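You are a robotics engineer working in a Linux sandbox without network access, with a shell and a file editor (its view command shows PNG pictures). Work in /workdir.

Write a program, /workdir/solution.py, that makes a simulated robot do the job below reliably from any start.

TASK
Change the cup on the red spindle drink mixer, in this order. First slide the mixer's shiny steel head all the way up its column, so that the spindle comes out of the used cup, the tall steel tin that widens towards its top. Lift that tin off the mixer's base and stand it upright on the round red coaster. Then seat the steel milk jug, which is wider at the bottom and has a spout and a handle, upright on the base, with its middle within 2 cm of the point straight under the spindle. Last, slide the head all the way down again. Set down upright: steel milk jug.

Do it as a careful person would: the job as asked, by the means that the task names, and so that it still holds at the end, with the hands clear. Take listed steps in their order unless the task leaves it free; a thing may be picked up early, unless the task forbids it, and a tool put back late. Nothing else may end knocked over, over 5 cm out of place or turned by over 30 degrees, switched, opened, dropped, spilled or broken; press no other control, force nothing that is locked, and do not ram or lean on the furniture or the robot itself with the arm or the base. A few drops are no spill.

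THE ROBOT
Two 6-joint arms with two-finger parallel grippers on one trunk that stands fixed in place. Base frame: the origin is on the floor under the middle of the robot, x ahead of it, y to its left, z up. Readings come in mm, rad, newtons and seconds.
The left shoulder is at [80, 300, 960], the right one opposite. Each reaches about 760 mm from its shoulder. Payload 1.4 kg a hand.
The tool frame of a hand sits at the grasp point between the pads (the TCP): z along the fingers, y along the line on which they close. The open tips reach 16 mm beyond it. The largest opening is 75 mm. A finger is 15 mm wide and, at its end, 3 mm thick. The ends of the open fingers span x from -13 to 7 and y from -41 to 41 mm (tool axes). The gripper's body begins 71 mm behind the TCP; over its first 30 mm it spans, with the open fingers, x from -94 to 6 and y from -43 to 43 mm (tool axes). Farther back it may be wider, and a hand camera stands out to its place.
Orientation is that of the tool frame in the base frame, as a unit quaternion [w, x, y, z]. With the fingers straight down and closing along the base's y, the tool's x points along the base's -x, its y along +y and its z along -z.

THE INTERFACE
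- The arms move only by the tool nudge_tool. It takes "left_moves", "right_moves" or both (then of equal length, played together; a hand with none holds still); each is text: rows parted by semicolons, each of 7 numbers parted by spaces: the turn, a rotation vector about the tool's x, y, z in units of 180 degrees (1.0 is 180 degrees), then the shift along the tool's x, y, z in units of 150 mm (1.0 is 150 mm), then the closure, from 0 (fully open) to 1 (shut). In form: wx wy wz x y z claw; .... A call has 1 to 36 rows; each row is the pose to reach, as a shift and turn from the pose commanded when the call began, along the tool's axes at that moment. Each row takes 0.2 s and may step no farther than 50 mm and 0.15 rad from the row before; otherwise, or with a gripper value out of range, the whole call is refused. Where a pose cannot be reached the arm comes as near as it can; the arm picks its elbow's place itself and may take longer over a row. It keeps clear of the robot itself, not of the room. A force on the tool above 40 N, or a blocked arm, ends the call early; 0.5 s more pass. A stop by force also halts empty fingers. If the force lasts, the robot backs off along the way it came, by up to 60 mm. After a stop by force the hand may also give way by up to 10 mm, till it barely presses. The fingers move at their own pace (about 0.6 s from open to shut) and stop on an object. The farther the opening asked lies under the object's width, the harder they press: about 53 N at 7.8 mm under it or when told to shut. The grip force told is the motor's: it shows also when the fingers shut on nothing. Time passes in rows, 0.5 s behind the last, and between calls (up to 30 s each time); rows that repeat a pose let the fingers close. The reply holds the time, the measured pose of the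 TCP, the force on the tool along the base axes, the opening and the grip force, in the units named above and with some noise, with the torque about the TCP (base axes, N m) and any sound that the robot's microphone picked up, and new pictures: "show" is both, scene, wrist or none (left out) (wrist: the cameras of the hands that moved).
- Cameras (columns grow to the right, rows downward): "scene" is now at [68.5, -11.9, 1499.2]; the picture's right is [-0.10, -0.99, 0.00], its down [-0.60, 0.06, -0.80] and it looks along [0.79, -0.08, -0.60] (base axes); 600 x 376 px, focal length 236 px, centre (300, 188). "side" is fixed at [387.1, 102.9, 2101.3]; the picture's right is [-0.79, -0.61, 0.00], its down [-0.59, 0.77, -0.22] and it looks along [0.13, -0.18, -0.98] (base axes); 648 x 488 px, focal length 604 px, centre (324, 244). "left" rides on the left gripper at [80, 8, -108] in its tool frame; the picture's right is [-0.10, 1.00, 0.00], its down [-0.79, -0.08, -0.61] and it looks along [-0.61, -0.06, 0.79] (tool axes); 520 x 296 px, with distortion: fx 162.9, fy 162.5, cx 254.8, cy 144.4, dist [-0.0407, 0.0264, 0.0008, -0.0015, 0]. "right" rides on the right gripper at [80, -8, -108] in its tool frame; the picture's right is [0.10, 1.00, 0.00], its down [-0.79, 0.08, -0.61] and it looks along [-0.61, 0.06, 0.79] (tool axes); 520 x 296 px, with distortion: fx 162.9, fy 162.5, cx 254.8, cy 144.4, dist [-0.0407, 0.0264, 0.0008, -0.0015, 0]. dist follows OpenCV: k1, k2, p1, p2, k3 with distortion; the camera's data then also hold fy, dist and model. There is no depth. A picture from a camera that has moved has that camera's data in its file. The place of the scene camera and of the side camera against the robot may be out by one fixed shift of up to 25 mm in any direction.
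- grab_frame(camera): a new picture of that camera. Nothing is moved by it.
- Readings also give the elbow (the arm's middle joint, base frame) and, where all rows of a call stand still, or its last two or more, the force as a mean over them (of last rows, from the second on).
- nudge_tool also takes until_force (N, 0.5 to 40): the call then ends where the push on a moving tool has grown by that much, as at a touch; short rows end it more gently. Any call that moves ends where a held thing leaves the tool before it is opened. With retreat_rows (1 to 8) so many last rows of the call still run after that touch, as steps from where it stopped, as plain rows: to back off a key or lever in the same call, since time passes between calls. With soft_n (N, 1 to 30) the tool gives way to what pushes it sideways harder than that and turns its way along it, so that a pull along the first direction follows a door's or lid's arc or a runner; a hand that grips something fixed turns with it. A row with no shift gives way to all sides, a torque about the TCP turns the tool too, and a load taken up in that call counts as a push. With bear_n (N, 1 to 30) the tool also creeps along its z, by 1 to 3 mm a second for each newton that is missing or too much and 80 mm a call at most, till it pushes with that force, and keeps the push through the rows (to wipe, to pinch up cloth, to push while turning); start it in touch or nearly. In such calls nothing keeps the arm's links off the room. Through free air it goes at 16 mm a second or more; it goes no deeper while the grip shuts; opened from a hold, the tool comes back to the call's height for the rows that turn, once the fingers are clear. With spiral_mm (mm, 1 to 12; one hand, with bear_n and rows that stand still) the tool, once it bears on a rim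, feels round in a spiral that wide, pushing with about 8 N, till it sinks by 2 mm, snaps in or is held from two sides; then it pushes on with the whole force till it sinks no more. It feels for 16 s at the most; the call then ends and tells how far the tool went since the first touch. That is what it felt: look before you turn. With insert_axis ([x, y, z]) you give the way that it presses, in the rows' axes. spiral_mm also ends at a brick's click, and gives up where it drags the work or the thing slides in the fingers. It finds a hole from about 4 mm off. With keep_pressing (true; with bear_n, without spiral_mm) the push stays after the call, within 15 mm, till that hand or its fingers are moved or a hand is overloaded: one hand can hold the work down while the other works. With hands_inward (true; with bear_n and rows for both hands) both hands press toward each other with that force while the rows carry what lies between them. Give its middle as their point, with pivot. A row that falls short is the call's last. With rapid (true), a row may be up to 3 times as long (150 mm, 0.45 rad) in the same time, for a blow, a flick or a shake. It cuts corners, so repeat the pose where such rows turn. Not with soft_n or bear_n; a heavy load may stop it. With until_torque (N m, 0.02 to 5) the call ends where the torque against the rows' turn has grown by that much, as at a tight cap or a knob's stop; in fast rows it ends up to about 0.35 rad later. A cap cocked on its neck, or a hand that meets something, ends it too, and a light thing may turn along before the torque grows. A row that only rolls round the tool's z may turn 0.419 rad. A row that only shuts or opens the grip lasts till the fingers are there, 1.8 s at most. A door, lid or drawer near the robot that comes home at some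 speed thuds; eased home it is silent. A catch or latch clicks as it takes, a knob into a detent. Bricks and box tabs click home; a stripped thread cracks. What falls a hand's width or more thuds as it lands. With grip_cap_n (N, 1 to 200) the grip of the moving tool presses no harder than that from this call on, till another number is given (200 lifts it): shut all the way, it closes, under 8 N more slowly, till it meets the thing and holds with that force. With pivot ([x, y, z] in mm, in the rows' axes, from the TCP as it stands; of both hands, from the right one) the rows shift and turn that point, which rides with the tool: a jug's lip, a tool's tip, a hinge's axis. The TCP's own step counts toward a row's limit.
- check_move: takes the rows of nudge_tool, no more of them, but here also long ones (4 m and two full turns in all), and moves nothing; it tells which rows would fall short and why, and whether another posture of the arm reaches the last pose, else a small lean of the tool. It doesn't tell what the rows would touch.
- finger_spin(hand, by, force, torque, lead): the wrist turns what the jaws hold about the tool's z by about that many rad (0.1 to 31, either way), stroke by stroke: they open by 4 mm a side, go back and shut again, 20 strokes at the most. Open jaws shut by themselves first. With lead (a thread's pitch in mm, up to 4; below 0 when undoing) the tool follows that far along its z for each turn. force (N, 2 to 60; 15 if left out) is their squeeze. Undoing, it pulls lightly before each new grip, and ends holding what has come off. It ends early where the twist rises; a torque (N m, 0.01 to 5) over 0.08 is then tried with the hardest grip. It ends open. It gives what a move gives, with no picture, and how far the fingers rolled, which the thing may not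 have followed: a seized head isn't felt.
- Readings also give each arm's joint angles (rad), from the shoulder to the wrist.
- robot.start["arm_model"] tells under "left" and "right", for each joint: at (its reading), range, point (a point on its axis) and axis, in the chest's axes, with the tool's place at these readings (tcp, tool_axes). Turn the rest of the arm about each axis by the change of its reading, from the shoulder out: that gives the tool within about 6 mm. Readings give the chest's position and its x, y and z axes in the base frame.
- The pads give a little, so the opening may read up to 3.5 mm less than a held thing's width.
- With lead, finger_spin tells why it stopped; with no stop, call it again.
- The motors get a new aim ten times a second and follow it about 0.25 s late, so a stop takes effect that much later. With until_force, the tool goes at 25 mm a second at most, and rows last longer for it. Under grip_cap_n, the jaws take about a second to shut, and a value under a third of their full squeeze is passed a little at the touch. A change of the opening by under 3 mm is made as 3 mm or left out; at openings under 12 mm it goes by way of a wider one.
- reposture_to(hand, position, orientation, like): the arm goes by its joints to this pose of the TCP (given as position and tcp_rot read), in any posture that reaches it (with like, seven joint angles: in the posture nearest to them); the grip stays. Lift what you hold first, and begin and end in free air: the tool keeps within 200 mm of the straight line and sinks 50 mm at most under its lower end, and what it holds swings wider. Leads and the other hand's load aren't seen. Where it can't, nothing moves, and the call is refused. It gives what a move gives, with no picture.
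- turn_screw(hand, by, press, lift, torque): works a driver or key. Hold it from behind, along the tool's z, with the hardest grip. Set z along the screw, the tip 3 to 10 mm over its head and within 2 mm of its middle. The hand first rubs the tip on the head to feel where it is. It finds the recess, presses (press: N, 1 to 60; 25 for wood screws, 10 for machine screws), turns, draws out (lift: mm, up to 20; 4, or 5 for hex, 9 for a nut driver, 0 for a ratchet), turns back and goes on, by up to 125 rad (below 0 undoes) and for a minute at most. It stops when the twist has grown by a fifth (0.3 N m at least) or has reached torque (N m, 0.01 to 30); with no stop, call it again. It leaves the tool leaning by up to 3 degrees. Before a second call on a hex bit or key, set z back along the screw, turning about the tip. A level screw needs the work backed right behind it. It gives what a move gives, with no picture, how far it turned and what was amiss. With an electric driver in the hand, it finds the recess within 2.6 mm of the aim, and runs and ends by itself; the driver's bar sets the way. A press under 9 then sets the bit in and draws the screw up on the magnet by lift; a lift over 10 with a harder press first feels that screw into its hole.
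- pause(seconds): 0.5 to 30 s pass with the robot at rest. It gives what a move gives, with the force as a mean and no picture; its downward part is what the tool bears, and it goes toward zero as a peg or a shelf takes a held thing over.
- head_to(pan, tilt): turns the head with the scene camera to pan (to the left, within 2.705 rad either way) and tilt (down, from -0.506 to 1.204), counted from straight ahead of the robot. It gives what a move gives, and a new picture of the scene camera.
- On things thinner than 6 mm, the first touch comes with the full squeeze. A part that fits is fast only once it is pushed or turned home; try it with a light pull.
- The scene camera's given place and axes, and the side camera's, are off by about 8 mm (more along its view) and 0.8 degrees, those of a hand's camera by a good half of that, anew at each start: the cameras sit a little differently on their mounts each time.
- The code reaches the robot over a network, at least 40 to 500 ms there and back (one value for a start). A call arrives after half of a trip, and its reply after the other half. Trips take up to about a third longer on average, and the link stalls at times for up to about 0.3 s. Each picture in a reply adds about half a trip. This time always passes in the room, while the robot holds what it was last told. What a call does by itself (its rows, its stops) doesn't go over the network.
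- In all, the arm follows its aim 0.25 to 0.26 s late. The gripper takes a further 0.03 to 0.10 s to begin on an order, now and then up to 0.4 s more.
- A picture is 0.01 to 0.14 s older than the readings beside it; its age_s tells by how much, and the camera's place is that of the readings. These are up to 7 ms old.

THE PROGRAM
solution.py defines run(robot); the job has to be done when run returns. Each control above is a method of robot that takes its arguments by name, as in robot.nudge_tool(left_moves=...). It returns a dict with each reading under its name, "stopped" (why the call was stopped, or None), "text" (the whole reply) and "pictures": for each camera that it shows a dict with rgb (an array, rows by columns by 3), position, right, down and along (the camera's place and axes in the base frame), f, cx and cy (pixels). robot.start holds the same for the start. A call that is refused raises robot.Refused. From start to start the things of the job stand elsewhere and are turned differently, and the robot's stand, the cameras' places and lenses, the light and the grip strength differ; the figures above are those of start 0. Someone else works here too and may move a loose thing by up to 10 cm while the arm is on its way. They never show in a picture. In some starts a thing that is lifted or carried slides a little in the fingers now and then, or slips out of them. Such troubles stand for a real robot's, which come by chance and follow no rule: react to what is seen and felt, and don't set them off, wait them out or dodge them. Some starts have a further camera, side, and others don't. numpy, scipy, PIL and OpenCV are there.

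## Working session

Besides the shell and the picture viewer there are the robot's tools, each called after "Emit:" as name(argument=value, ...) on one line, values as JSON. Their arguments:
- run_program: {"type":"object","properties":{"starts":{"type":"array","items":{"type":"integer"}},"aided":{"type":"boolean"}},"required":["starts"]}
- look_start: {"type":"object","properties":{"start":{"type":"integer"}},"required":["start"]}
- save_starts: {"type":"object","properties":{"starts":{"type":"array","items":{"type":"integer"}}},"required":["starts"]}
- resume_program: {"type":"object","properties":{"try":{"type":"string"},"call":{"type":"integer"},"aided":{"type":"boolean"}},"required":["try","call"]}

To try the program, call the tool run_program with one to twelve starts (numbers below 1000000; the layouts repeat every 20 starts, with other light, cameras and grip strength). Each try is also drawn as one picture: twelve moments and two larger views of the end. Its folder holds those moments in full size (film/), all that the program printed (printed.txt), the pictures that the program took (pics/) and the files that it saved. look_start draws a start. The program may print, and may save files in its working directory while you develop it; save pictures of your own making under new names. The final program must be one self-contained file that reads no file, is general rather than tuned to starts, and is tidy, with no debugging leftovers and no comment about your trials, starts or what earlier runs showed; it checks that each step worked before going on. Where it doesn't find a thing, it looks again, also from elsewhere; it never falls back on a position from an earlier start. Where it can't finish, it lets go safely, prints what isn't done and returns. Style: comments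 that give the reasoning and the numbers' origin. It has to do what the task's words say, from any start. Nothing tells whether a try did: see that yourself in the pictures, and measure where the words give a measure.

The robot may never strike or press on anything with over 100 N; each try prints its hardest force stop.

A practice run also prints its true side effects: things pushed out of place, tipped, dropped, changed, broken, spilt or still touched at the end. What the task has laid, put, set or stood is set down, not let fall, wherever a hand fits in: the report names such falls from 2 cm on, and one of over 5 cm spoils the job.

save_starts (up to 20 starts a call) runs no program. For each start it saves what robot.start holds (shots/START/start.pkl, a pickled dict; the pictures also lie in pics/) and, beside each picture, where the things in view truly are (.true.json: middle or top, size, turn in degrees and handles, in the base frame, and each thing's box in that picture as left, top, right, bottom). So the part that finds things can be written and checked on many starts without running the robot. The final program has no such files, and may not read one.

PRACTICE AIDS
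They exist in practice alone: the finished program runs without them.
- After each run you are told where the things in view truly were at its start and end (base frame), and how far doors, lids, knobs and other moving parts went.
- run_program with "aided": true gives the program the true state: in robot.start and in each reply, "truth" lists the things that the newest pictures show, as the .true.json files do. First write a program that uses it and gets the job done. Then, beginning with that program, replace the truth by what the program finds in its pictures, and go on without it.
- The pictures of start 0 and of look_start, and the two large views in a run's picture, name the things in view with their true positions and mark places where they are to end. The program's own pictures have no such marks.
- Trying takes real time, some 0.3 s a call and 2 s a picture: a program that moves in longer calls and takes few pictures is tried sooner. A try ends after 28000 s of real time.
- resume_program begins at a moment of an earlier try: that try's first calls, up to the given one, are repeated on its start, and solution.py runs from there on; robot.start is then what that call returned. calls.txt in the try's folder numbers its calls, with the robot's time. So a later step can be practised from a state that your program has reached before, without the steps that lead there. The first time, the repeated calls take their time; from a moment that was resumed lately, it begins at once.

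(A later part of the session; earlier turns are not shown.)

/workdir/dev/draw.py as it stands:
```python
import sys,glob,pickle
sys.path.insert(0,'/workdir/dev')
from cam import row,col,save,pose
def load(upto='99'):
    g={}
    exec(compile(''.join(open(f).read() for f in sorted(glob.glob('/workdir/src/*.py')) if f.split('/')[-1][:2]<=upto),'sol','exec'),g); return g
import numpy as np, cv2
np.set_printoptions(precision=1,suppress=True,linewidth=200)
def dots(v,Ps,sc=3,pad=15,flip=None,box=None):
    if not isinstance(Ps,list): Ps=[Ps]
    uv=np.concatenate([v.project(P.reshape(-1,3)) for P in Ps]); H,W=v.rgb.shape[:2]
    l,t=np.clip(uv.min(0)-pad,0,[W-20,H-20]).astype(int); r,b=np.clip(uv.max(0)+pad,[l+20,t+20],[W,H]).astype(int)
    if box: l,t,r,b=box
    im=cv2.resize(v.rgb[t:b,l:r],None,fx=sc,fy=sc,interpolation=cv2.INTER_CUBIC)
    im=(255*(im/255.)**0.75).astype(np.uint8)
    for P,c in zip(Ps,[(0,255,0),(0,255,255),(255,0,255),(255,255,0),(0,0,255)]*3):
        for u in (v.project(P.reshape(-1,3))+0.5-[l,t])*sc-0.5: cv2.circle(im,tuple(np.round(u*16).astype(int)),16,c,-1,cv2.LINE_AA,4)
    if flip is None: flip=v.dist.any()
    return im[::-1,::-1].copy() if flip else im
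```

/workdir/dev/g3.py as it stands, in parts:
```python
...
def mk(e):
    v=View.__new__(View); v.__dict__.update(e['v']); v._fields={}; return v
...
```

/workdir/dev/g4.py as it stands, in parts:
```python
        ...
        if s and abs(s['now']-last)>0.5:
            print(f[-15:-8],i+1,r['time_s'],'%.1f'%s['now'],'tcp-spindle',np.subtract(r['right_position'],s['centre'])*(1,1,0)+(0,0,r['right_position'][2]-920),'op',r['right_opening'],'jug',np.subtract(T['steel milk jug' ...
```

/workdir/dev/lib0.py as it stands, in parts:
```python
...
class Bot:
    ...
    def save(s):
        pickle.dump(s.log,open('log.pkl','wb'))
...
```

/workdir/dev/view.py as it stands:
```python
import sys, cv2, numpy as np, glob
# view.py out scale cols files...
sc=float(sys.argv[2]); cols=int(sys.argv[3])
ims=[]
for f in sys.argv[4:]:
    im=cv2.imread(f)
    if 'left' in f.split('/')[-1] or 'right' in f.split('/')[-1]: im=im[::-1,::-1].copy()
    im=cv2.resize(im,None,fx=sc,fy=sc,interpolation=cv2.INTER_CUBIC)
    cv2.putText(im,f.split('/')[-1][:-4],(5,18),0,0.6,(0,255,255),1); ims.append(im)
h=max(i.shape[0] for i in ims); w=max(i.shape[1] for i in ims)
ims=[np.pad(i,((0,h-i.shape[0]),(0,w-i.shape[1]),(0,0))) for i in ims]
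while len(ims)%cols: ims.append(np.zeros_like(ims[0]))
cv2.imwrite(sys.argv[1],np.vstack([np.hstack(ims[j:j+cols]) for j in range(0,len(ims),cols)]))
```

```bash
cd /workdir; cat dev/s.sh; for s in 91 94; do echo == $s; dev/s.sh 019_start$s '.' 30 200; done; echo; tail -25 runs/019_start92/dbg.txt | cut -c1-220
```

```text
#!/bin/bash
# s.sh run pattern [n]
grep -E "$2" /workdir/runs/$1/dbg.txt | sed -E 's/ +/ /g; s/\[ /[/g; s/\. /  /g; s/ +/ /g; s/the commanded pose.*//; s/\.\]/]/g' | cut -c1-${4:-170} | head -${3:-60}
== 91
 8.6 5 find tin 0 [725 -231.5 920 ] yaw 0 0.30 err [1.6 -0.4 0 ] T[720 -240 920] tilt 0 yaw 0.0
 8.6 5 find jug 0 [554.5 -56.5 900 ] yaw 0 0.39 err [-2.9 -0.4 0 ] T[554 -65 900] tilt 0 yaw 0.0
 8.6 5 find coaster 0 [710 174.5 905 ] yaw 0 0.42 err [-1.4 -1.4 0 ] T[708 167 905] tilt 0 yaw -86.0
 8.6 5 SURVEY frame [3.4 8.9 0 ] yaw 0.0 lift 0 tin [725 -231.5] e[1.6 -0.4] jug [554.5 -56.5] e[-2.9 -0.4] coaster [710 174.5] e[-1.4 -1.4] jugyaw 0
 14.6 7 disp ['mixer'] [18.6 -9.7 -13 ] 0.29
 14.6 7 align right shift [18.6 -9.7 -13 ] bend [-0.8 -9.5 -1.9] true shift [22 -0.8 -13 ]
 14.6 7 find tin 45 [747 -231 920] yaw 0 0.33 err [23.6 0.1 0 ] T[720 -240 920] tilt 0 yaw 0.0
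 20.8 9 disp ["mixer's head", 'mixer'] [12.9 -11.2 14.9] 0.57
 20.8 9 align right shift [31.6 -20.9 1.9] bend [1.7 -7 -2 ] true shift [35 -12 1.9]
 27.6 13 grip 0 9.6 52.1 T[720 -240 920] tilt 0 yaw 0.0 T[554 -65 900] tilt 0 yaw 0.0
 36.5 15 stroke z 1246.4 57.6 mixer [720 -240 920] 0 -90.0
 44.4 16 stroke z 1296.9 107.4 mixer [720 -240 920] 0 -90.0
 52.3 17 stroke z 1308.1 118.0 mixer [720 -240 920] 0 -90.0
 60.2 18 stroke z 1310.7 120.0 mixer [720 -240 920] 0 -90.0
 62.9 20 grip 45 44.6 0.1 T[720 -240 920] tilt 0 yaw 0.0 T[554 -65 900] tilt 0 yaw 0.0
 65.1 21 SLID True 122 119.9
 71.4 24 find tin 0 [724.5 -231 920 ] yaw 0 0.35 err [1.1 0.1 0 ] T[720 -240 920] tilt 0 yaw 0.0
 71.4 24 SURVEY frame [3.4 8.9 0 ] yaw 0.0 lift 120 tin [724.5 -231 ] e[1.1 0.1] jug [554.5 -56.5] e[-2.9 -0.4] coaster [710 174.5] e[-1.4 -1.4] jugyaw 0
 76.2 26 disp ['coaster'] [6.2 -1.2 3.9] 0.43
 76.2 26 align left shift [6.2 -1.2 3.9] bend [1.5 -2.2 -0.4] true shift [8.2 6.3 3.9]
 80.9 28 !! TROUBLE in plan no arm has a clear way for the tin
 86.7 29 SURVEY frame [3.4 8.9 0 ] yaw 0.0 lift 120 tin [724.5 -231 ] e[1.1 0.1] jug [554.5 -56.5] e[-2.9 -0.4] coaster [710 174.5] e[-1.4 -1.4] jugyaw 0
 86.7 29 !! TROUBLE in plan no arm has a clear way for the tin
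 94.2 30 SURVEY frame [3.4 8.9 0 ] yaw 0.0 lift 120 tin [724.5 -231 ] e[1.1 0.1] jug [554.5 -56.5] e[-2.9 -0.4] coaster [710 174.5] e[-1.4 -1.4] jugyaw 0
 94.2 30 !! TROUBLE in plan no arm has a clear way for the tin
102.6 31 SURVEY frame [3.4 8.9 0 ] yaw 0.0 lift 120 tin [724.5 -231 ] e[1.1 0.1] jug [554.5 -56.5] e[-2.9 -0.4] coaster [710 174.5] e[-1.4 -1.4] jugyaw 0
102.6 31 !! TROUBLE in plan no arm has a clear way for the tin
110.8 32 SURVEY frame [3.4 8.9 0 ] yaw 0.0 lift 120 tin [724.5 -231 ] e[1.1 0.1] jug [554.5 -56.5] e[-2.9 -0.4] coaster [710 174.5] e[-1.4 -1.4] jugyaw 0
110.8 32 !! TROUBLE in plan no arm has a clear way for the tin
119.0 33 SURVEY frame [3.4 8.9 0 ] yaw 0.0 lift 120 tin [724.5 -231 ] e[1.1 0.1] jug [554.5 -56.5] e[-2.9 -0.4] coaster [710 174.5] e[-1.4 -1.4] jugyaw 0
== 94
 8.5 5 find tin 0 [744.5 -182.5 920 ] yaw 0 0.32 err [7.1 -0.6 0 ] T[720 -190 920] tilt 0 yaw 0.0
 8.5 5 find jug 0 [581.5 79.5 900 ] yaw 0 0.45 err [-3.9 4.4 0 ] T[568 67 900] tilt 0 yaw 0.0
 8.5 5 find coaster 0 [622.5 237.5 905 ] yaw 0 0.45 err [-1.9 6.4 0 ] T[607 223 905] tilt 0 yaw -49.0
 8.5 5 SURVEY frame [17.4 8.1 0 ] yaw 0.0 lift 0 tin [744.5 -182.5] e[7.1 -0.6] jug [581.5 79.5] e[-3.9 4.4] coaster [622.5 237.5] e[-1.9 6.4] jugyaw 0
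 14.4 7 disp ['mixer'] [7.6 -4.4 -3.3] 0.39
 14.4 7 align right shift [7.6 -4.4 -3.3] bend [0.7 -3.8 -1.6] true shift [25 3.7 -3.3]
 14.4 7 find tin 45 [737.5 -182.5 920 ] yaw 0 0.38 err [0.1 -0.6 0 ] T[720 -190 920] tilt 0 yaw 0.0
 20.4 9 disp ["mixer's head", 'mixer'] [-3.2 -14.3 4.3] 0.55
 20.4 9 align right shift [4.5 -18.7 1 ] bend [1.9 -4.5 -0.5] true shift [21.8 -10.6 1 ]
 26.9 13 grip 0 10.0 57.0 T[720 -190 920] tilt 0 yaw 0.0 T[568 67 900] tilt 0 yaw 0.0
 35.8 15 stroke z 1255.5 55.2 mixer [720 -190 920] 0 -90.0
 43.7 16 stroke z 1305.9 105.8 mixer [720 -190 920] 0 -90.0
 51.6 17 stroke z 1318.5 117.7 mixer [720 -190 920] 0 -90.0
 59.5 18 stroke z 1320.7 120.0 mixer [720 -190 920] 0 -90.0
 67.4 19 stroke z 1320.7 120.0 mixer [720 -190 920] 0 -90.0
 70.0 21 grip 45 44.8 0.0 T[720 -190 920] tilt 0 yaw 0.0 T[568 67 900] tilt 0 yaw 0.0
 72.2 22 SLID True 121 119.9
 78.5 25 SURVEY frame [17.4 8.1 0 ] yaw 0.0 lift 120 tin [737.5 -182.5] e[0.1 -0.6] jug [581.5 79.5] e[-3.9 4.4] coaster [622.5 237.5] e[-1.9 6.4] jugyaw 0
 84.0 27 disp ['coaster'] [-27.8 -11.3 4.6] 0.44
 84.0 27 find coaster 110 [599.5 225.5 905 ] yaw 0 0.41 err [-24.9 -5.6 0 ] T[607 223 905] tilt 0 yaw -49.0
 84.0 27 align left shift [-27.8 -11.3 4.6] bend [1 3.2 0.1] true shift [-12.3 3.2 4.6]
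 87.9 29 PLAN tin right -1 17 0.0 [602.4 -106.9 900 ] 10.0
 95.0 31 disp ['mixer'] [8.7 11.9 3.9] 0.36
 95.0 31 align right shift [13.1 -6.9 4.9] bend [0.1 -4.9 -1.8] true shift [30.5 1.3 4.9]
 95.0 31 find tin 45 [737 -181.5 920 ] yaw 0 0.40 err [-0.4 0.4 0 ] T[720 -190 920] tilt 0 yaw 0.0
 95.0 31 !! TROUBLE in plan no arm has a clear way for the tin
103.8 34 SURVEY frame [17.4 8.1 0 ] yaw 0.0 lift 120 tin [737 -181.5] e[-0.4 0.4] jug [581.5 79.5] e[-3.9 4.4] coaster [622.5 237.5] e[-1.9 6.4] jugyaw 0
103.8 34 !! TROUBLE in plan no arm has a clear way for the tin
111.8 35 SURVEY frame [17.4 8.1 0 ] yaw 0.0 lift 120 tin [737 -181.5] e[-0.4 0.4] jug [581.5 79.5] e[-3.9 4.4] coaster [622.5 237.5] e[-1.9 6.4] jugyaw 0
111.8 35 !! TROUBLE in plan no arm has a clear way for the tin

102.6  31 PLAN tin right -1 25 10.0 None 50.0
111.9  33   disp ['coaster'] [4.5 0.9 7.3] 0.45
111.9  33   align right shift [  0.5 -12.8  10.6] bend [-4.   5.4  0.9] true shift [-10.5  -8.3  10.6]
116.1  35   disp ['mixer'] [-0.2 -0.   1.2] 0.37
116.1  35   align right shift [ -4.1 -13.7   4.6] bend [-3.   5.2  1.3] true shift [-14.7  -8.6   4.6]
116.1  35   find tin 45 [ 608.5 -184.5  920. ] yaw 0 0.41 err [-1.   0.4  0. ] T[ 620. -190.  920.] tilt 0 yaw 0.0
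119.4  37   disp ['tin'] [ 1.1 -2.3  5.9] 0.33
119.4  37   align right shift [ -3.1 -16.   10.5] bend [-3.4  3.9 -0. ] true shift [-14.6 -10.5  10.5]
119.4  37   hover foot [ 576.3 -201.6  958.3] op 74.6 trim [0. 0. 0.] T[ 620. -190.  920.] tilt 0 yaw 0.0
128.3  42   grip 0 7.2 59.8 T[ 626. -192.  920.] tilt 0 yaw -7.0 T[531. -28. 900.] tilt 0 yaw 0.0
130.1  43   check_hold foot [ 624.9 -188.   936.6] op 1.9 trim [ 2.7  2.3 -0.5] T[ 633. -191.  917.] tilt 6 yaw -26.0
130.1  44   HANG [ 7.  -2.   1.5 -0.2  3.   0. ] bend [-3.2  5.1 -0.5] handle 10 T[ 633. -191.  917.] tilt 6 yaw -26.0
135.7  45 !! MOVED mixing tin [-164.  -94.  -52.] yaw -95.0 tilt 84 L [-321.1  566.4  129.1] R [-93.6 -18.7 105.3]
135.7  45 !! call nudge_tool stopped in row 11 (right hand): the held thing left the tool; the commanded pose is now the measured one []
135.7  45 !! TROUBLE in bring the right arm was stopped: stopped in row 11 (right hand): the held thing left the tool; the commanded pose is now the measured one
137.0  46 !! MOVED mixing tin [  16. -124.  -82.] yaw -169.0 tilt 155 L [-157.1  660.4  181.1] R [ 70.4  75.4 157.4]
138.8  47 !! MOVED mixing tin [ -50.  219. -818.] yaw -157.0 tilt 84 L [-173.1  784.4  263.1] R [ 54.5 199.7 239.7]
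138.8  47 !! call nudge_tool None ['heard: thud, thud']
138.8  47   grip 28.0 28.1 0.1 T[ 435. -190.  -16.] tilt 84 yaw -157.0 T[531. -28. 900.] tilt 0 yaw 0.0
141.8  48   let_go foot [ 481.3 -183.1  989. ] op 28.1 trim [0. 0. 0.] T[ 435. -190.  -16.] tilt 84 yaw -157.0
150.7  52   disp ['mixer'] [ 5.5 -2.4 16.8] 0.45
154.7  53   disp ['mixer'] [ 0.1  0.5 20.4] 0.44
181.1  63 !! TROUBLE in survey no picture shows the tin
221.4  76 !! TROUBLE in survey no picture shows the tin
221.4  76 END tin [ -37. -406.] jug axis [-89. 162.] box [-73. 162.] worst 184.8 head 119.7 cpu 56
```

```bash
cd /workdir; grep -h END runs/019_*/dbg.txt | cut -c1-150; cat dev/g3.py | head -40; cat dev/f2.py
```

```text
401.6 167 END tin [0. 0.] jug axis [-8.8 -0.4] box [  4. -10.] worst 10.8 head -0.0 cpu 87
768.7 318 END tin [ 8. -1.] jug axis [-2.5  9.9] box [13.  6.] worst 14.3 head -0.0 cpu 224
500.9 200 END tin [10.  0.] jug axis [-1.9  2. ] box [12. -6.] worst 13.4 head -0.0 cpu 109
409.0 168 END tin [1. 1.] jug axis [-10.1  -6.5] box [  4. -14.] worst 14.6 head -0.0 cpu 87
387.2 168 END tin [4. 3.] jug axis [-8.3 -5.7] box [  6. -13.] worst 14.3 head -0.0 cpu 85
476.2 195 END tin [2. 1.] jug axis [-14.3  -4.7] box [  0. -12.] worst 15.0 head -0.0 cpu 98
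420.9 169 END tin [-2. -3.] jug axis [-12.4  -1.3] box [  1. -10.] worst 12.5 head -0.0 cpu 87
225.6  46 END tin [  12. -407.] jug axis [-166.  175.] box [-150.  175.] worst 241.2 head 119.9 cpu 140
221.4  76 END tin [ -37. -406.] jug axis [-89. 162.] box [-73. 162.] worst 184.8 head 119.7 cpu 56
511.9 204 END tin [ 2. -2.] jug axis [8.7 6. ] box [  9. -10.] worst 13.5 head -0.0 cpu 119
238.0  51 END tin [ 113. -413.] jug axis [-152.  257.] box [-136.  257.] worst 298.6 head 119.9 cpu 140
530.6 228 END tin [-2.  0.] jug axis [-9.5  7.1] box [ 2. -4.] worst 11.9 head -0.0 cpu 143
from draw import *
g=load('60'); globals().update({k:v for k,v in g.items() if not k.startswith('__')})
def mk(e):
    v=View.__new__(View); v.__dict__.update(e['v']); v._fields={}; return v
TH={t.name:t for t in (TIN,JUG,MIXER,HEAD,COASTER)}
def bench(e):
    b=Bench(); b.place={TH[k]:p for k,p in e['place'].items()}; b.yaw={TH[k]:p for k,p in e['yaw'].items()}; return b
if __name__=='__main__':
  for f in sorted(glob.glob('/workdir/runs/016_*/ev.pkl')):
    for e in pickle.load(open(f,'rb')):
        if e['kind']=='disp' and e['things']==['coaster']:
            r=bench(e).displacement(mk(e),[COASTER],e['doubt']); print(f[-14:-7],e['r'][0],'%.2f'%e['r'][1],'->',r[0]-e['r'][0],'%.2f'%r[1])
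import pickle,sys,glob,numpy as np
np.set_printoptions(precision=0,suppress=True,linewidth=200)
for d in sorted(glob.glob(f'runs/{sys.argv[1]}_start*')):
    L=pickle.load(open(d+'/log.pkl','rb'))
    for h in ('left','right'):
        held=lambda r: r[h+'_opening']<14 and r[h+'_position'][2]<1215
        for k in range(1,len(L)-1):
            a,b=L[k-1],L[k]
            if held(a) and held(b) and ((b.get('stopped') and b['control']!='grab' and h in b['stopped']) or abs(a[h+'_opening']-b[h+'_opening'])>1.0 or b[h+'_gripper_force']<30):
                out=[]
                for r in (a,b):
                    j=[t for t in r.get('truth') or [] if t['name'] in('steel milk jug','mixing tin')]
                    j=sorted(j,key=lambda t:np.linalg.norm(np.subtract(t['centre'],r[h+'_position'])))[:1]
                    out.append('%.1f %s op %.1f F %.0f %s'%(r['time_s'],np.array(r[h+'_position']),r[h+'_opening'],r[h+'_gripper_force'],j and '%s %s t%d y%d'%(j[0]['name'][-3:],np.array(j[0]['centre']),j[0]['tilt'],j[0]['yaw'])))
                print(d[-2:],k,h[0],' -> '.join(out),'STOP' if b.get('stopped') else '')
```

```bash
cd /workdir; ls runs/019_start92 runs/019_start92/pics | head -60; cat dev/draw.py; python3 dev/f2.py 019 | cut -c1-220
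```

```text
runs/019_start92:
calls.txt
dbg.txt
ev.pkl
film
film.png
log.pkl
pics
printed.txt
solution.py

runs/019_start92/pics:
000_left.json
000_left.png
000_right.json
000_right.png
000_scene.json
000_scene.png
000_side.json
000_side.png
006_scene.json
006_scene.png
009_right.json
009_right.png
012_right.json
012_right.png
036_scene.json
036_scene.png
039_left.json
039_left.png
044_right.json
044_right.png
047_right.json
047_right.png
049_right.json
049_right.png
052_right.json
052_right.png
060_right.json
060_right.png
069_scene.json
069_scene.png
070_scene.json
070_scene.png
071_scene.json
071_scene.png
073_left.json
073_left.png
076_left.json
076_left.png
079_right.json
079_right.png
082_right.json
082_right.png
084_scene.json
084_scene.png
085_scene.json
085_scene.png
086_scene.json
086_scene.png
import sys,glob,pickle
sys.path.insert(0,'/workdir/dev')
from cam import row,col,save,pose
def load(upto='99'):
    g={}
    exec(compile(''.join(open(f).read() for f in sorted(glob.glob('/workdir/src/*.py')) if f.split('/')[-1][:2]<=upto),'sol','exec'),g); return g
import numpy as np, cv2
np.set_printoptions(precision=1,suppress=True,linewidth=200)
def dots(v,Ps,sc=3,pad=15,flip=None,box=None):
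    if not isinstance(Ps,list): Ps=[Ps]
    uv=np.concatenate([v.project(P.reshape(-1,3)) for P in Ps]); H,W=v.rgb.shape[:2]
    l,t=np.clip(uv.min(0)-pad,0,[W-20,H-20]).astype(int); r,b=np.clip(uv.max(0)+pad,[l+20,t+20],[W,H]).astype(int)
    if box: l,t,r,b=box
    im=cv2.resize(v.rgb[t:b,l:r],None,fx=sc,fy=sc,interpolation=cv2.INTER_CUBIC)
    im=(255*(im/255.)**0.75).astype(np.uint8)
    for P,c in zip(Ps,[(0,255,0),(0,255,255),(255,0,255),(255,255,0),(0,0,255)]*3):
        for u in (v.project(P.reshape(-1,3))+0.5-[l,t])*sc-0.5: cv2.circle(im,tuple(np.round(u*16).astype(int)),16,c,-1,cv2.LINE_AA,4)
    if flip is None: flip=v.dist.any()
    return im[::-1,::-1].copy() if flip else im
84 120 r 285.7 [ 524.   65. 1022.] op 8.7 F 52 jug [529.  86. 956.] t1 y4 -> 287.8 [ 523.   63. 1035.] op 6.2 F 51 jug [534.  83. 966.] t4 y-3 
85 124 r 307.1 [ 599.   78. 1016.] op 9.6 F 51 jug [604.  99. 955.] t0 y2 -> 309.4 [ 600.   77. 1032.] op 6.4 F 51 jug [610. 100. 968.] t5 y-5 
85 127 r 310.6 [ 598.   77. 1036.] op 6.4 F 51 jug [610. 100. 972.] t5 y-5 -> 317.4 [ 607.   -4. 1061.] op 0.0 F 37 jug [627.  31. 955.] t0 y-33 STOP
85 146 r 371.9 [ 623.   16. 1018.] op 7.2 F 51 jug [646.  33. 964.] t11 y-52 -> 374.1 [ 623.   16. 1036.] op 6.0 F 52 jug [649.  31. 980.] t14 y-55 
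85 192 r 465.2 [ 659. -231. 1050.] op 6.8 F 51 jug [ 681. -219.  987.] t1 y-55 -> 470.7 [ 650. -232. 1070.] op 0.0 F 40 jug [ 665. -226.  975.] t0 y-44 STOP
85 218 r 532.4 [ 660. -224. 1057.] op 6.4 F 51 jug [ 674. -200.  993.] t2 y-25 -> 533.6 [ 658. -224. 1050.] op 4.4 F 51 jug [ 681. -200.  984.] t8 y-36 
85 248 r 595.7 [ 669. -201. 1035.] op 9.6 F 51 jug [ 693. -176.  975.] t0 y-29 -> 597.9 [ 663. -204. 1038.] op 7.6 F 51 jug [ 690. -181.  977.] t2 y-34 
85 278 r 667.7 [ 685. -143. 1033.] op 8.4 F 51 jug [ 689. -183.  976.] t1 y-39 -> 669.9 [ 683. -144. 1049.] op 6.0 F 51 jug [ 697. -185.  991.] t8 y-33 
86 120 r 305.1 [ 558.  -22. 1017.] op 7.8 F 56 jug [567.   5. 956.] t1 y0 -> 307.5 [ 558.  -23. 1033.] op 5.2 F 56 jug [577.   6. 971.] t8 y-8 
88 124 r 286.0 [ 628.   24. 1006.] op 8.1 F 60 jug [630.  51. 957.] t2 y-14 -> 288.1 [ 629.   23. 1025.] op 7.0 F 60 jug [633.  50. 975.] t3 y-16 
89 149 r 363.0 [ 560.  -56. 1029.] op 7.6 F 52 jug [570. -28. 957.] t2 y11 -> 365.2 [ 558.  -57. 1033.] op 6.5 F 52 jug [569. -30. 957.] t2 y8 
90 125 r 308.6 [ 593. -159. 1014.] op 8.6 F 57 jug [ 595. -131.  957.] t2 y9 -> 310.8 [ 590. -160. 1020.] op 5.5 F 57 jug [ 598. -130.  961.] t7 y0 
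92 42 r 128.3 [ 624. -229. 1071.] op 7.2 F 60 tin [ 626. -192.  985.] t0 y-7 -> 130.1 [ 626. -230. 1086.] op 1.9 F 60 tin [ 633. -191.  988.] t6 y-26 
92 44 r 130.1 [ 626. -230. 1086.] op 1.9 F 60 tin [ 633. -191.  988.] t6 y-26 -> 135.7 [ 539. -210. 1093.] op 0.0 F 45 tin [ 469. -285.  936.] t84 y-95 STOP
93 41 r 119.3 [ 689. -251. 1028.] op 8.7 F 57 tin [ 678. -283.  986.] t3 y3 -> 121.3 [ 686. -250. 1033.] op 6.5 F 58 tin [ 689. -285.  989.] t9 y13 
93 118 r 297.0 [650. -74. 993.] op 8.7 F 58 jug [653. -38. 960.] t6 y-11 -> 299.5 [ 649.  -74. 1008.] op 5.5 F 58 jug [661. -38. 975.] t13 y-20 
93 161 r 405.3 [ 685. -324. 1012.] op 8.5 F 58 jug [ 674. -310.  977.] t3 y-66 -> 407.8 [ 678. -325. 1017.] op 6.8 F 58 jug [ 670. -310.  979.] t6 y-71 
93 162 r 407.8 [ 678. -325. 1017.] op 6.8 F 58 jug [ 670. -310.  979.] t6 y-71 -> 409.4 [ 679. -324. 1021.] op 5.4 F 58 jug [ 676. -308.  981.] t11 y-75 
95 55 r 146.6 [ 492.    9. 1040.] op 9.1 F 52 tin [513. -27. 967.] t2 y24 -> 147.6 [ 494.    9. 1041.] op 7.7 F 53 tin [520. -24. 968.] t6 y27 
95 120 r 277.1 [ 613.   43. 1023.] op 8.8 F 53 jug [624.  68. 959.] t4 y-9 -> 279.4 [ 606.   38. 1027.] op 6.6 F 53 jug [620.  61. 960.] t6 y-15 
95 123 r 280.6 [ 610.   40. 1035.] op 6.6 F 53 jug [625.  65. 968.] t7 y-15 -> 288.2 [ 614.  -43. 1060.] op 0.0 F 39 jug [627.   2. 955.] t0 y-29 STOP
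95 146 r 340.9 [ 630.  -15. 1022.] op 8.8 F 53 jug [639.   4. 959.] t5 y-35 -> 343.2 [ 624.  -20. 1026.] op 7.0 F 53 jug [635.  -1. 960.] t6 y-39 
```

```bash
cd /workdir; python3 dev/view.py /tmp/a.png 2 2 runs/019_start92/pics/049_right.png runs/019_start92/pics/052_right.png runs/019_start92/pics/060_right.png; cat runs/019_start92/calls.txt | sed -n 48,68p | cut -c1-150; dev/s.sh 019_start92 'align|disp' 12
```

```text
48 141.8 s nudge_tool
49 143.0 s nudge_tool
50 145.5 s nudge_tool
51 146.8 s head_to
52 150.7 s head_to
53 154.7 s head_to
54 159.2 s nudge_tool
55 159.6 s grab_frame
56 163.8 s nudge_tool
57 164.1 s grab_frame
58 169.2 s nudge_tool
59 171.2 s nudge_tool
60 171.5 s grab_frame
61 175.4 s nudge_tool
62 175.8 s grab_frame
63 181.1 s nudge_tool
64 188.3 s head_to
65 192.9 s head_to
66 195.9 s head_to
67 199.0 s nudge_tool
68 199.4 s grab_frame
 16.8 7 disp ['mixer'] [-2.1 -12.7 2.7] 0.34
 16.8 7 align right shift [-2.1 -12.7 2.7] bend [-2.5 5.9 1.3] true shift [-12.6 -7.6 2.7]
 23.7 9 disp ["mixer's head", 'mixer'] [-2 -3 5.4] 0.55
 23.7 9 align right shift [-4.1 -15.7 8.2] bend [-1.7 5.8 -1.8] true shift [-14.6 -10.7 8.2]
 91.4 27 disp ['coaster'] [9.8 -8.7 4.6] 0.48
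 91.4 27 align left shift [9.8 -8.7 4.6] bend [-1.4 0.8 1.4] true shift [-1.2 -4.2 4.6]
102.6 31 disp ['mixer'] [0.1 2.1 -4.8] 0.36
102.6 31 align right shift [-4 -13.7 3.3] bend [-3.4 5.2 0.9] true shift [-14.5 -8.6 3.3]
111.9 33 disp ['coaster'] [4.5 0.9 7.3] 0.45
111.9 33 align right shift [0.5 -12.8 10.6] bend [-4 5.4 0.9] true shift [-10.5 -8.3 10.6]
116.1 35 disp ['mixer'] [-0.2 -0 1.2] 0.37
116.1 35 align right shift [-4.1 -13.7 4.6] bend [-3 5.2 1.3] true shift [-14.7 -8.6 4.6]
```

View /tmp/a.png

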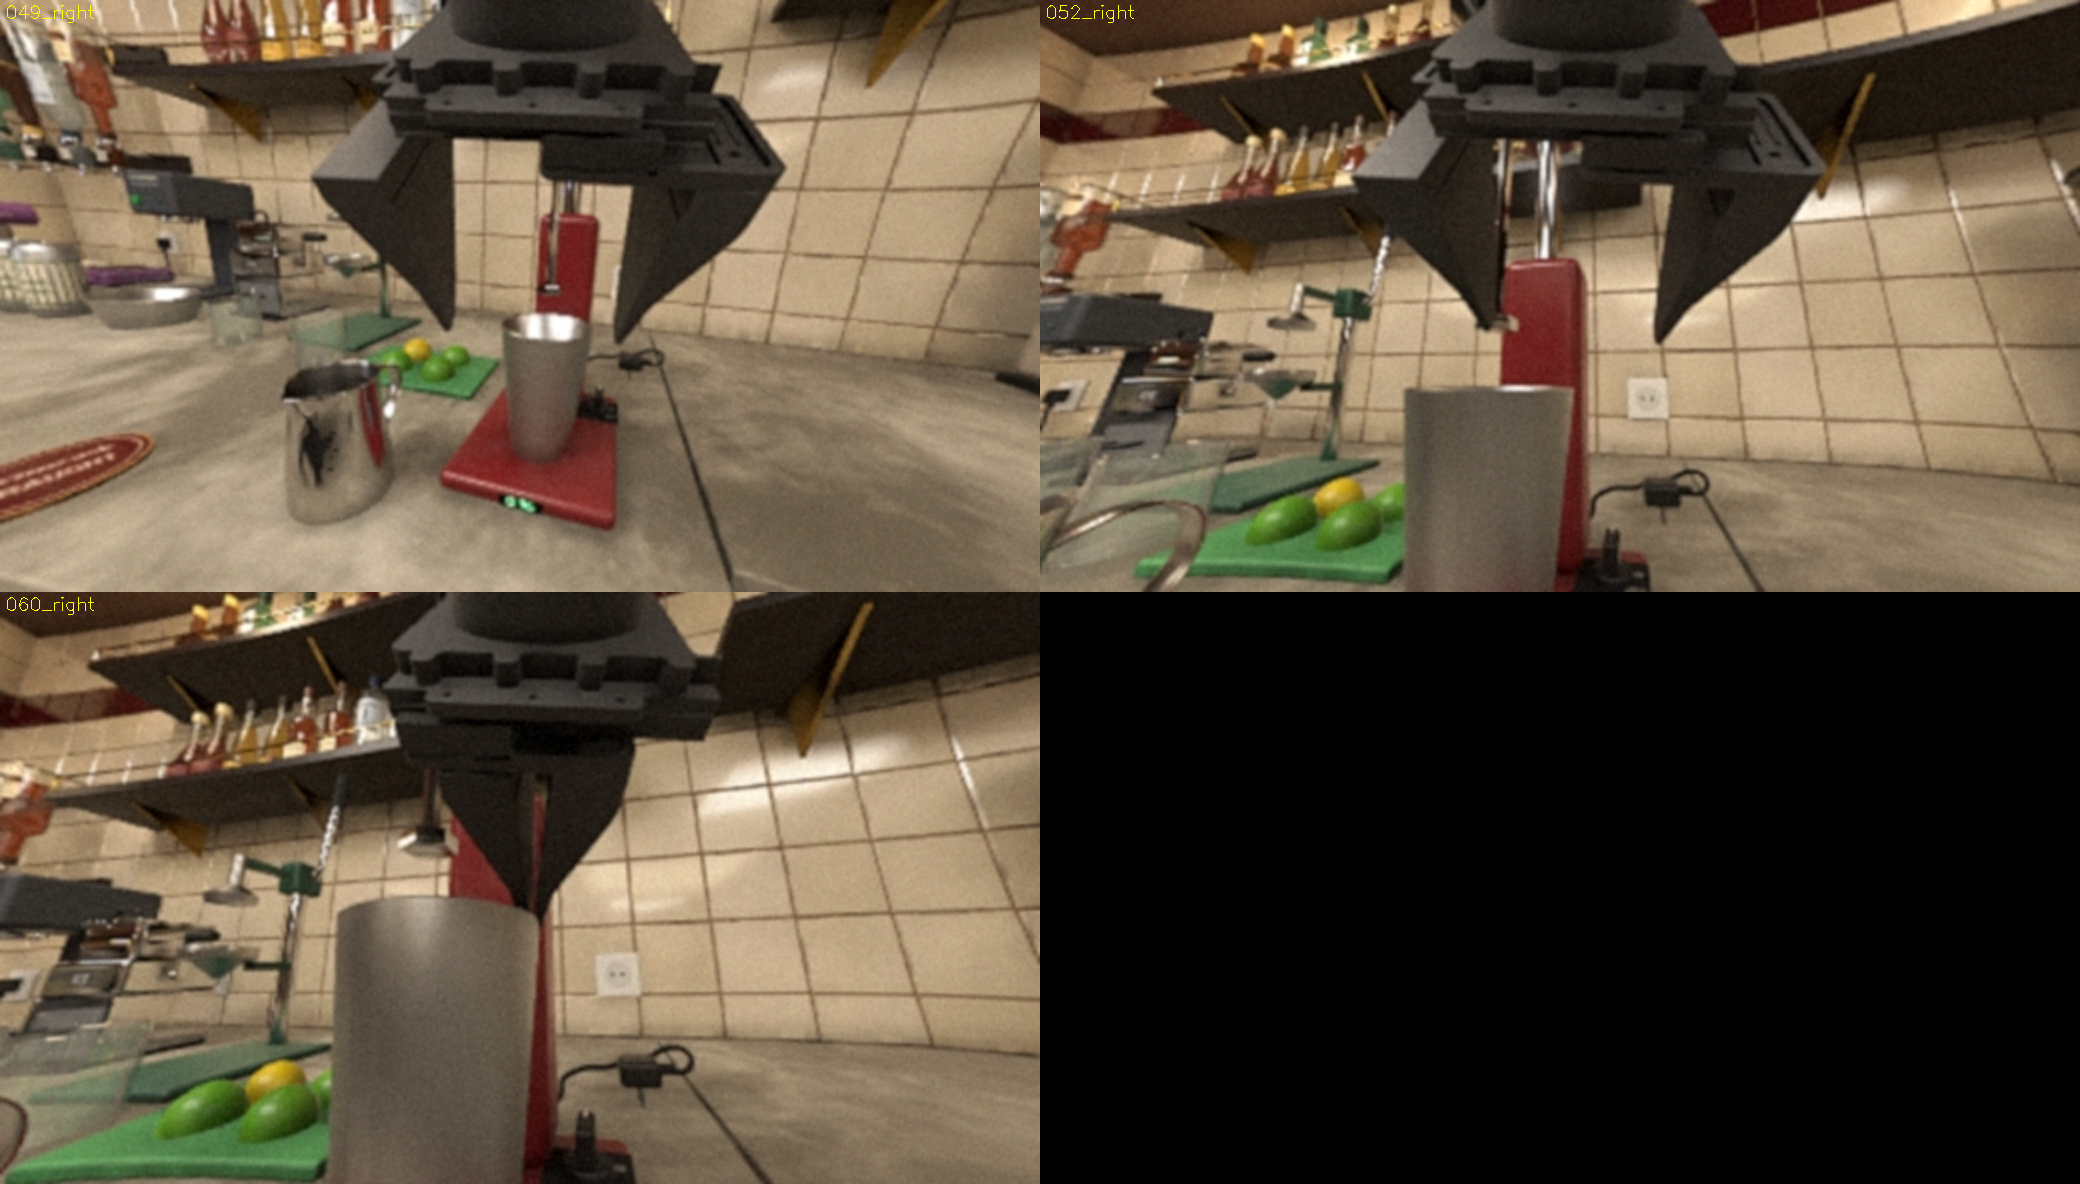

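```bash
cd /workdir; cat > dev/h1.py <<'E'
from g3 import *
ims=[]
for f in sorted(glob.glob('/workdir/runs/019_*/ev.pkl')):
    E=pickle.load(open(f,'rb'))
    e=[e for e in E if e['kind']=='look' and e['arm']=='right'][0]
    v=mk(e); p,a=e['pose']
    L=pickle.load(open(f.replace('ev.','log.'),'rb')); gap=L[e['i']-1]['right_opening']/2
    pts=np.array([(x,s*gap,z) for s in (-1,1) for x,z in [(7,16),(7,0),(7,-20),(7,-40),(7,-60)]])
    im=dots(v,p+pts@a.T,sc=3,box=(180,100,340,240))
    cv2.putText(im,f[-9:-7],(5,20),0,0.7,(255,255,0),2); ims.append(im)
save('/tmp/a.png',col([row(ims[k:k+4]) for k in range(0,12,4)]))
E
python3 dev/h1.py
```

```text
(no output)
```

View /tmp/a.png

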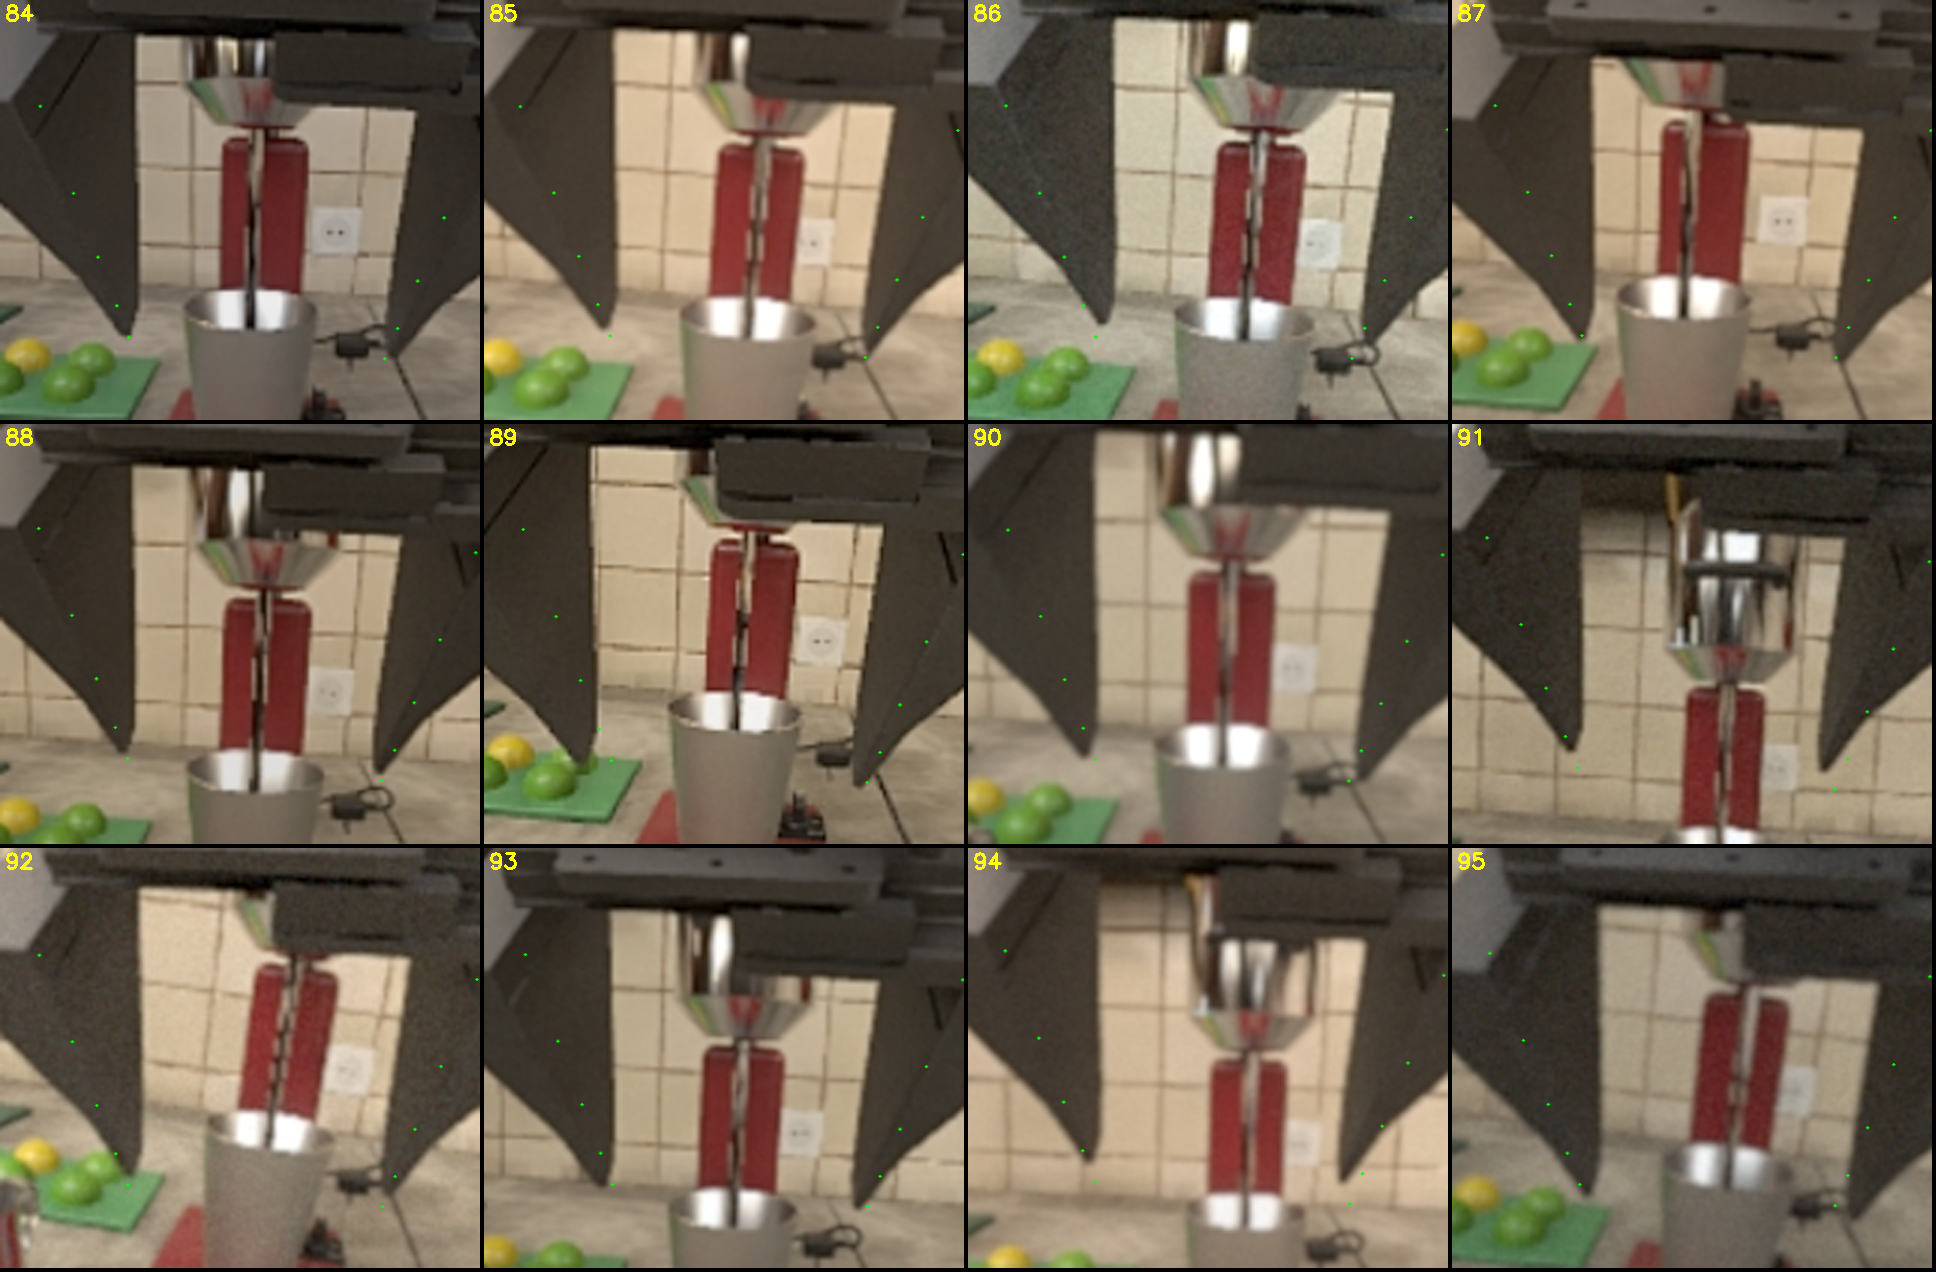

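```bash
cd /workdir; cat > dev/h2.py <<'E'
# collect hand pictures in tool axes
from g3 import *
D=[]
for f in sorted(glob.glob('/workdir/runs/01[6-9]_*/ev.pkl')):
    E=pickle.load(open(f,'rb')); L=pickle.load(open(f.replace('ev.','log.'),'rb'))
    n={'left':0,'right':0}
    for e in E:
        if e['kind']!='look': continue
        op=L[e['i']-1][e['arm']+'_opening']
        if op<70 or n[e['arm']]>=4: continue
        n[e['arm']]+=1
        v=dict(e['v']); p,a=e['pose']; v['eye']=(v['eye']-p)@a; v['axes']=v['axes']@a; v['hidden']=np.zeros_like(v['hidden'])
        D.append((f.split('/')[-2][-2:],e['arm'],op,v))
pickle.dump(D,open('/tmp/hand.pkl','wb')); print(len(D))
for d in D[:30:5]: print(d[0],d[1],d[2],d[3]['eye'],d[3]['f'],d[3]['centre'])
v=mk({'v':D[0][3]}); w=mk({'v':[d for d in D if d[1]=='left'][0][3]})
g=37.5
P=np.array([(x,s*(g+y),z) for s in (-1,1) for x,y,z in [(7,0,16),(-13,0,16),(7,3,16),(7,28,-60),(-88,0,-60),(7,0,-60),(-94,-20,-71)]])
save('/tmp/a.png',col([dots(u,P,sc=4,box=(110,110,420,296)) for u in (v,w)]))
E
python3 dev/h2.py
```

```text
297
60 right 75.0 [  79.8   -7.6 -107.7] [162.9 162.5] [254.3 143.9]
60 left 75.0 [  79.2    8.  -108.2] [162.9 162.5] [254.3 143.9]
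61 right 74.8 [  80.    -7.8 -107.6] [162.9 162.5] [254.3 143.9]
61 left 75.1 [  80.     7.7 -108.6] [162.9 162.5] [254.3 143.9]
62 right 74.9 [  80.3   -8.3 -107.8] [162.9 162.5] [254.3 143.9]
63 right 74.7 [  79.5   -8.  -107.5] [162.9 162.5] [254.3 143.9]
```

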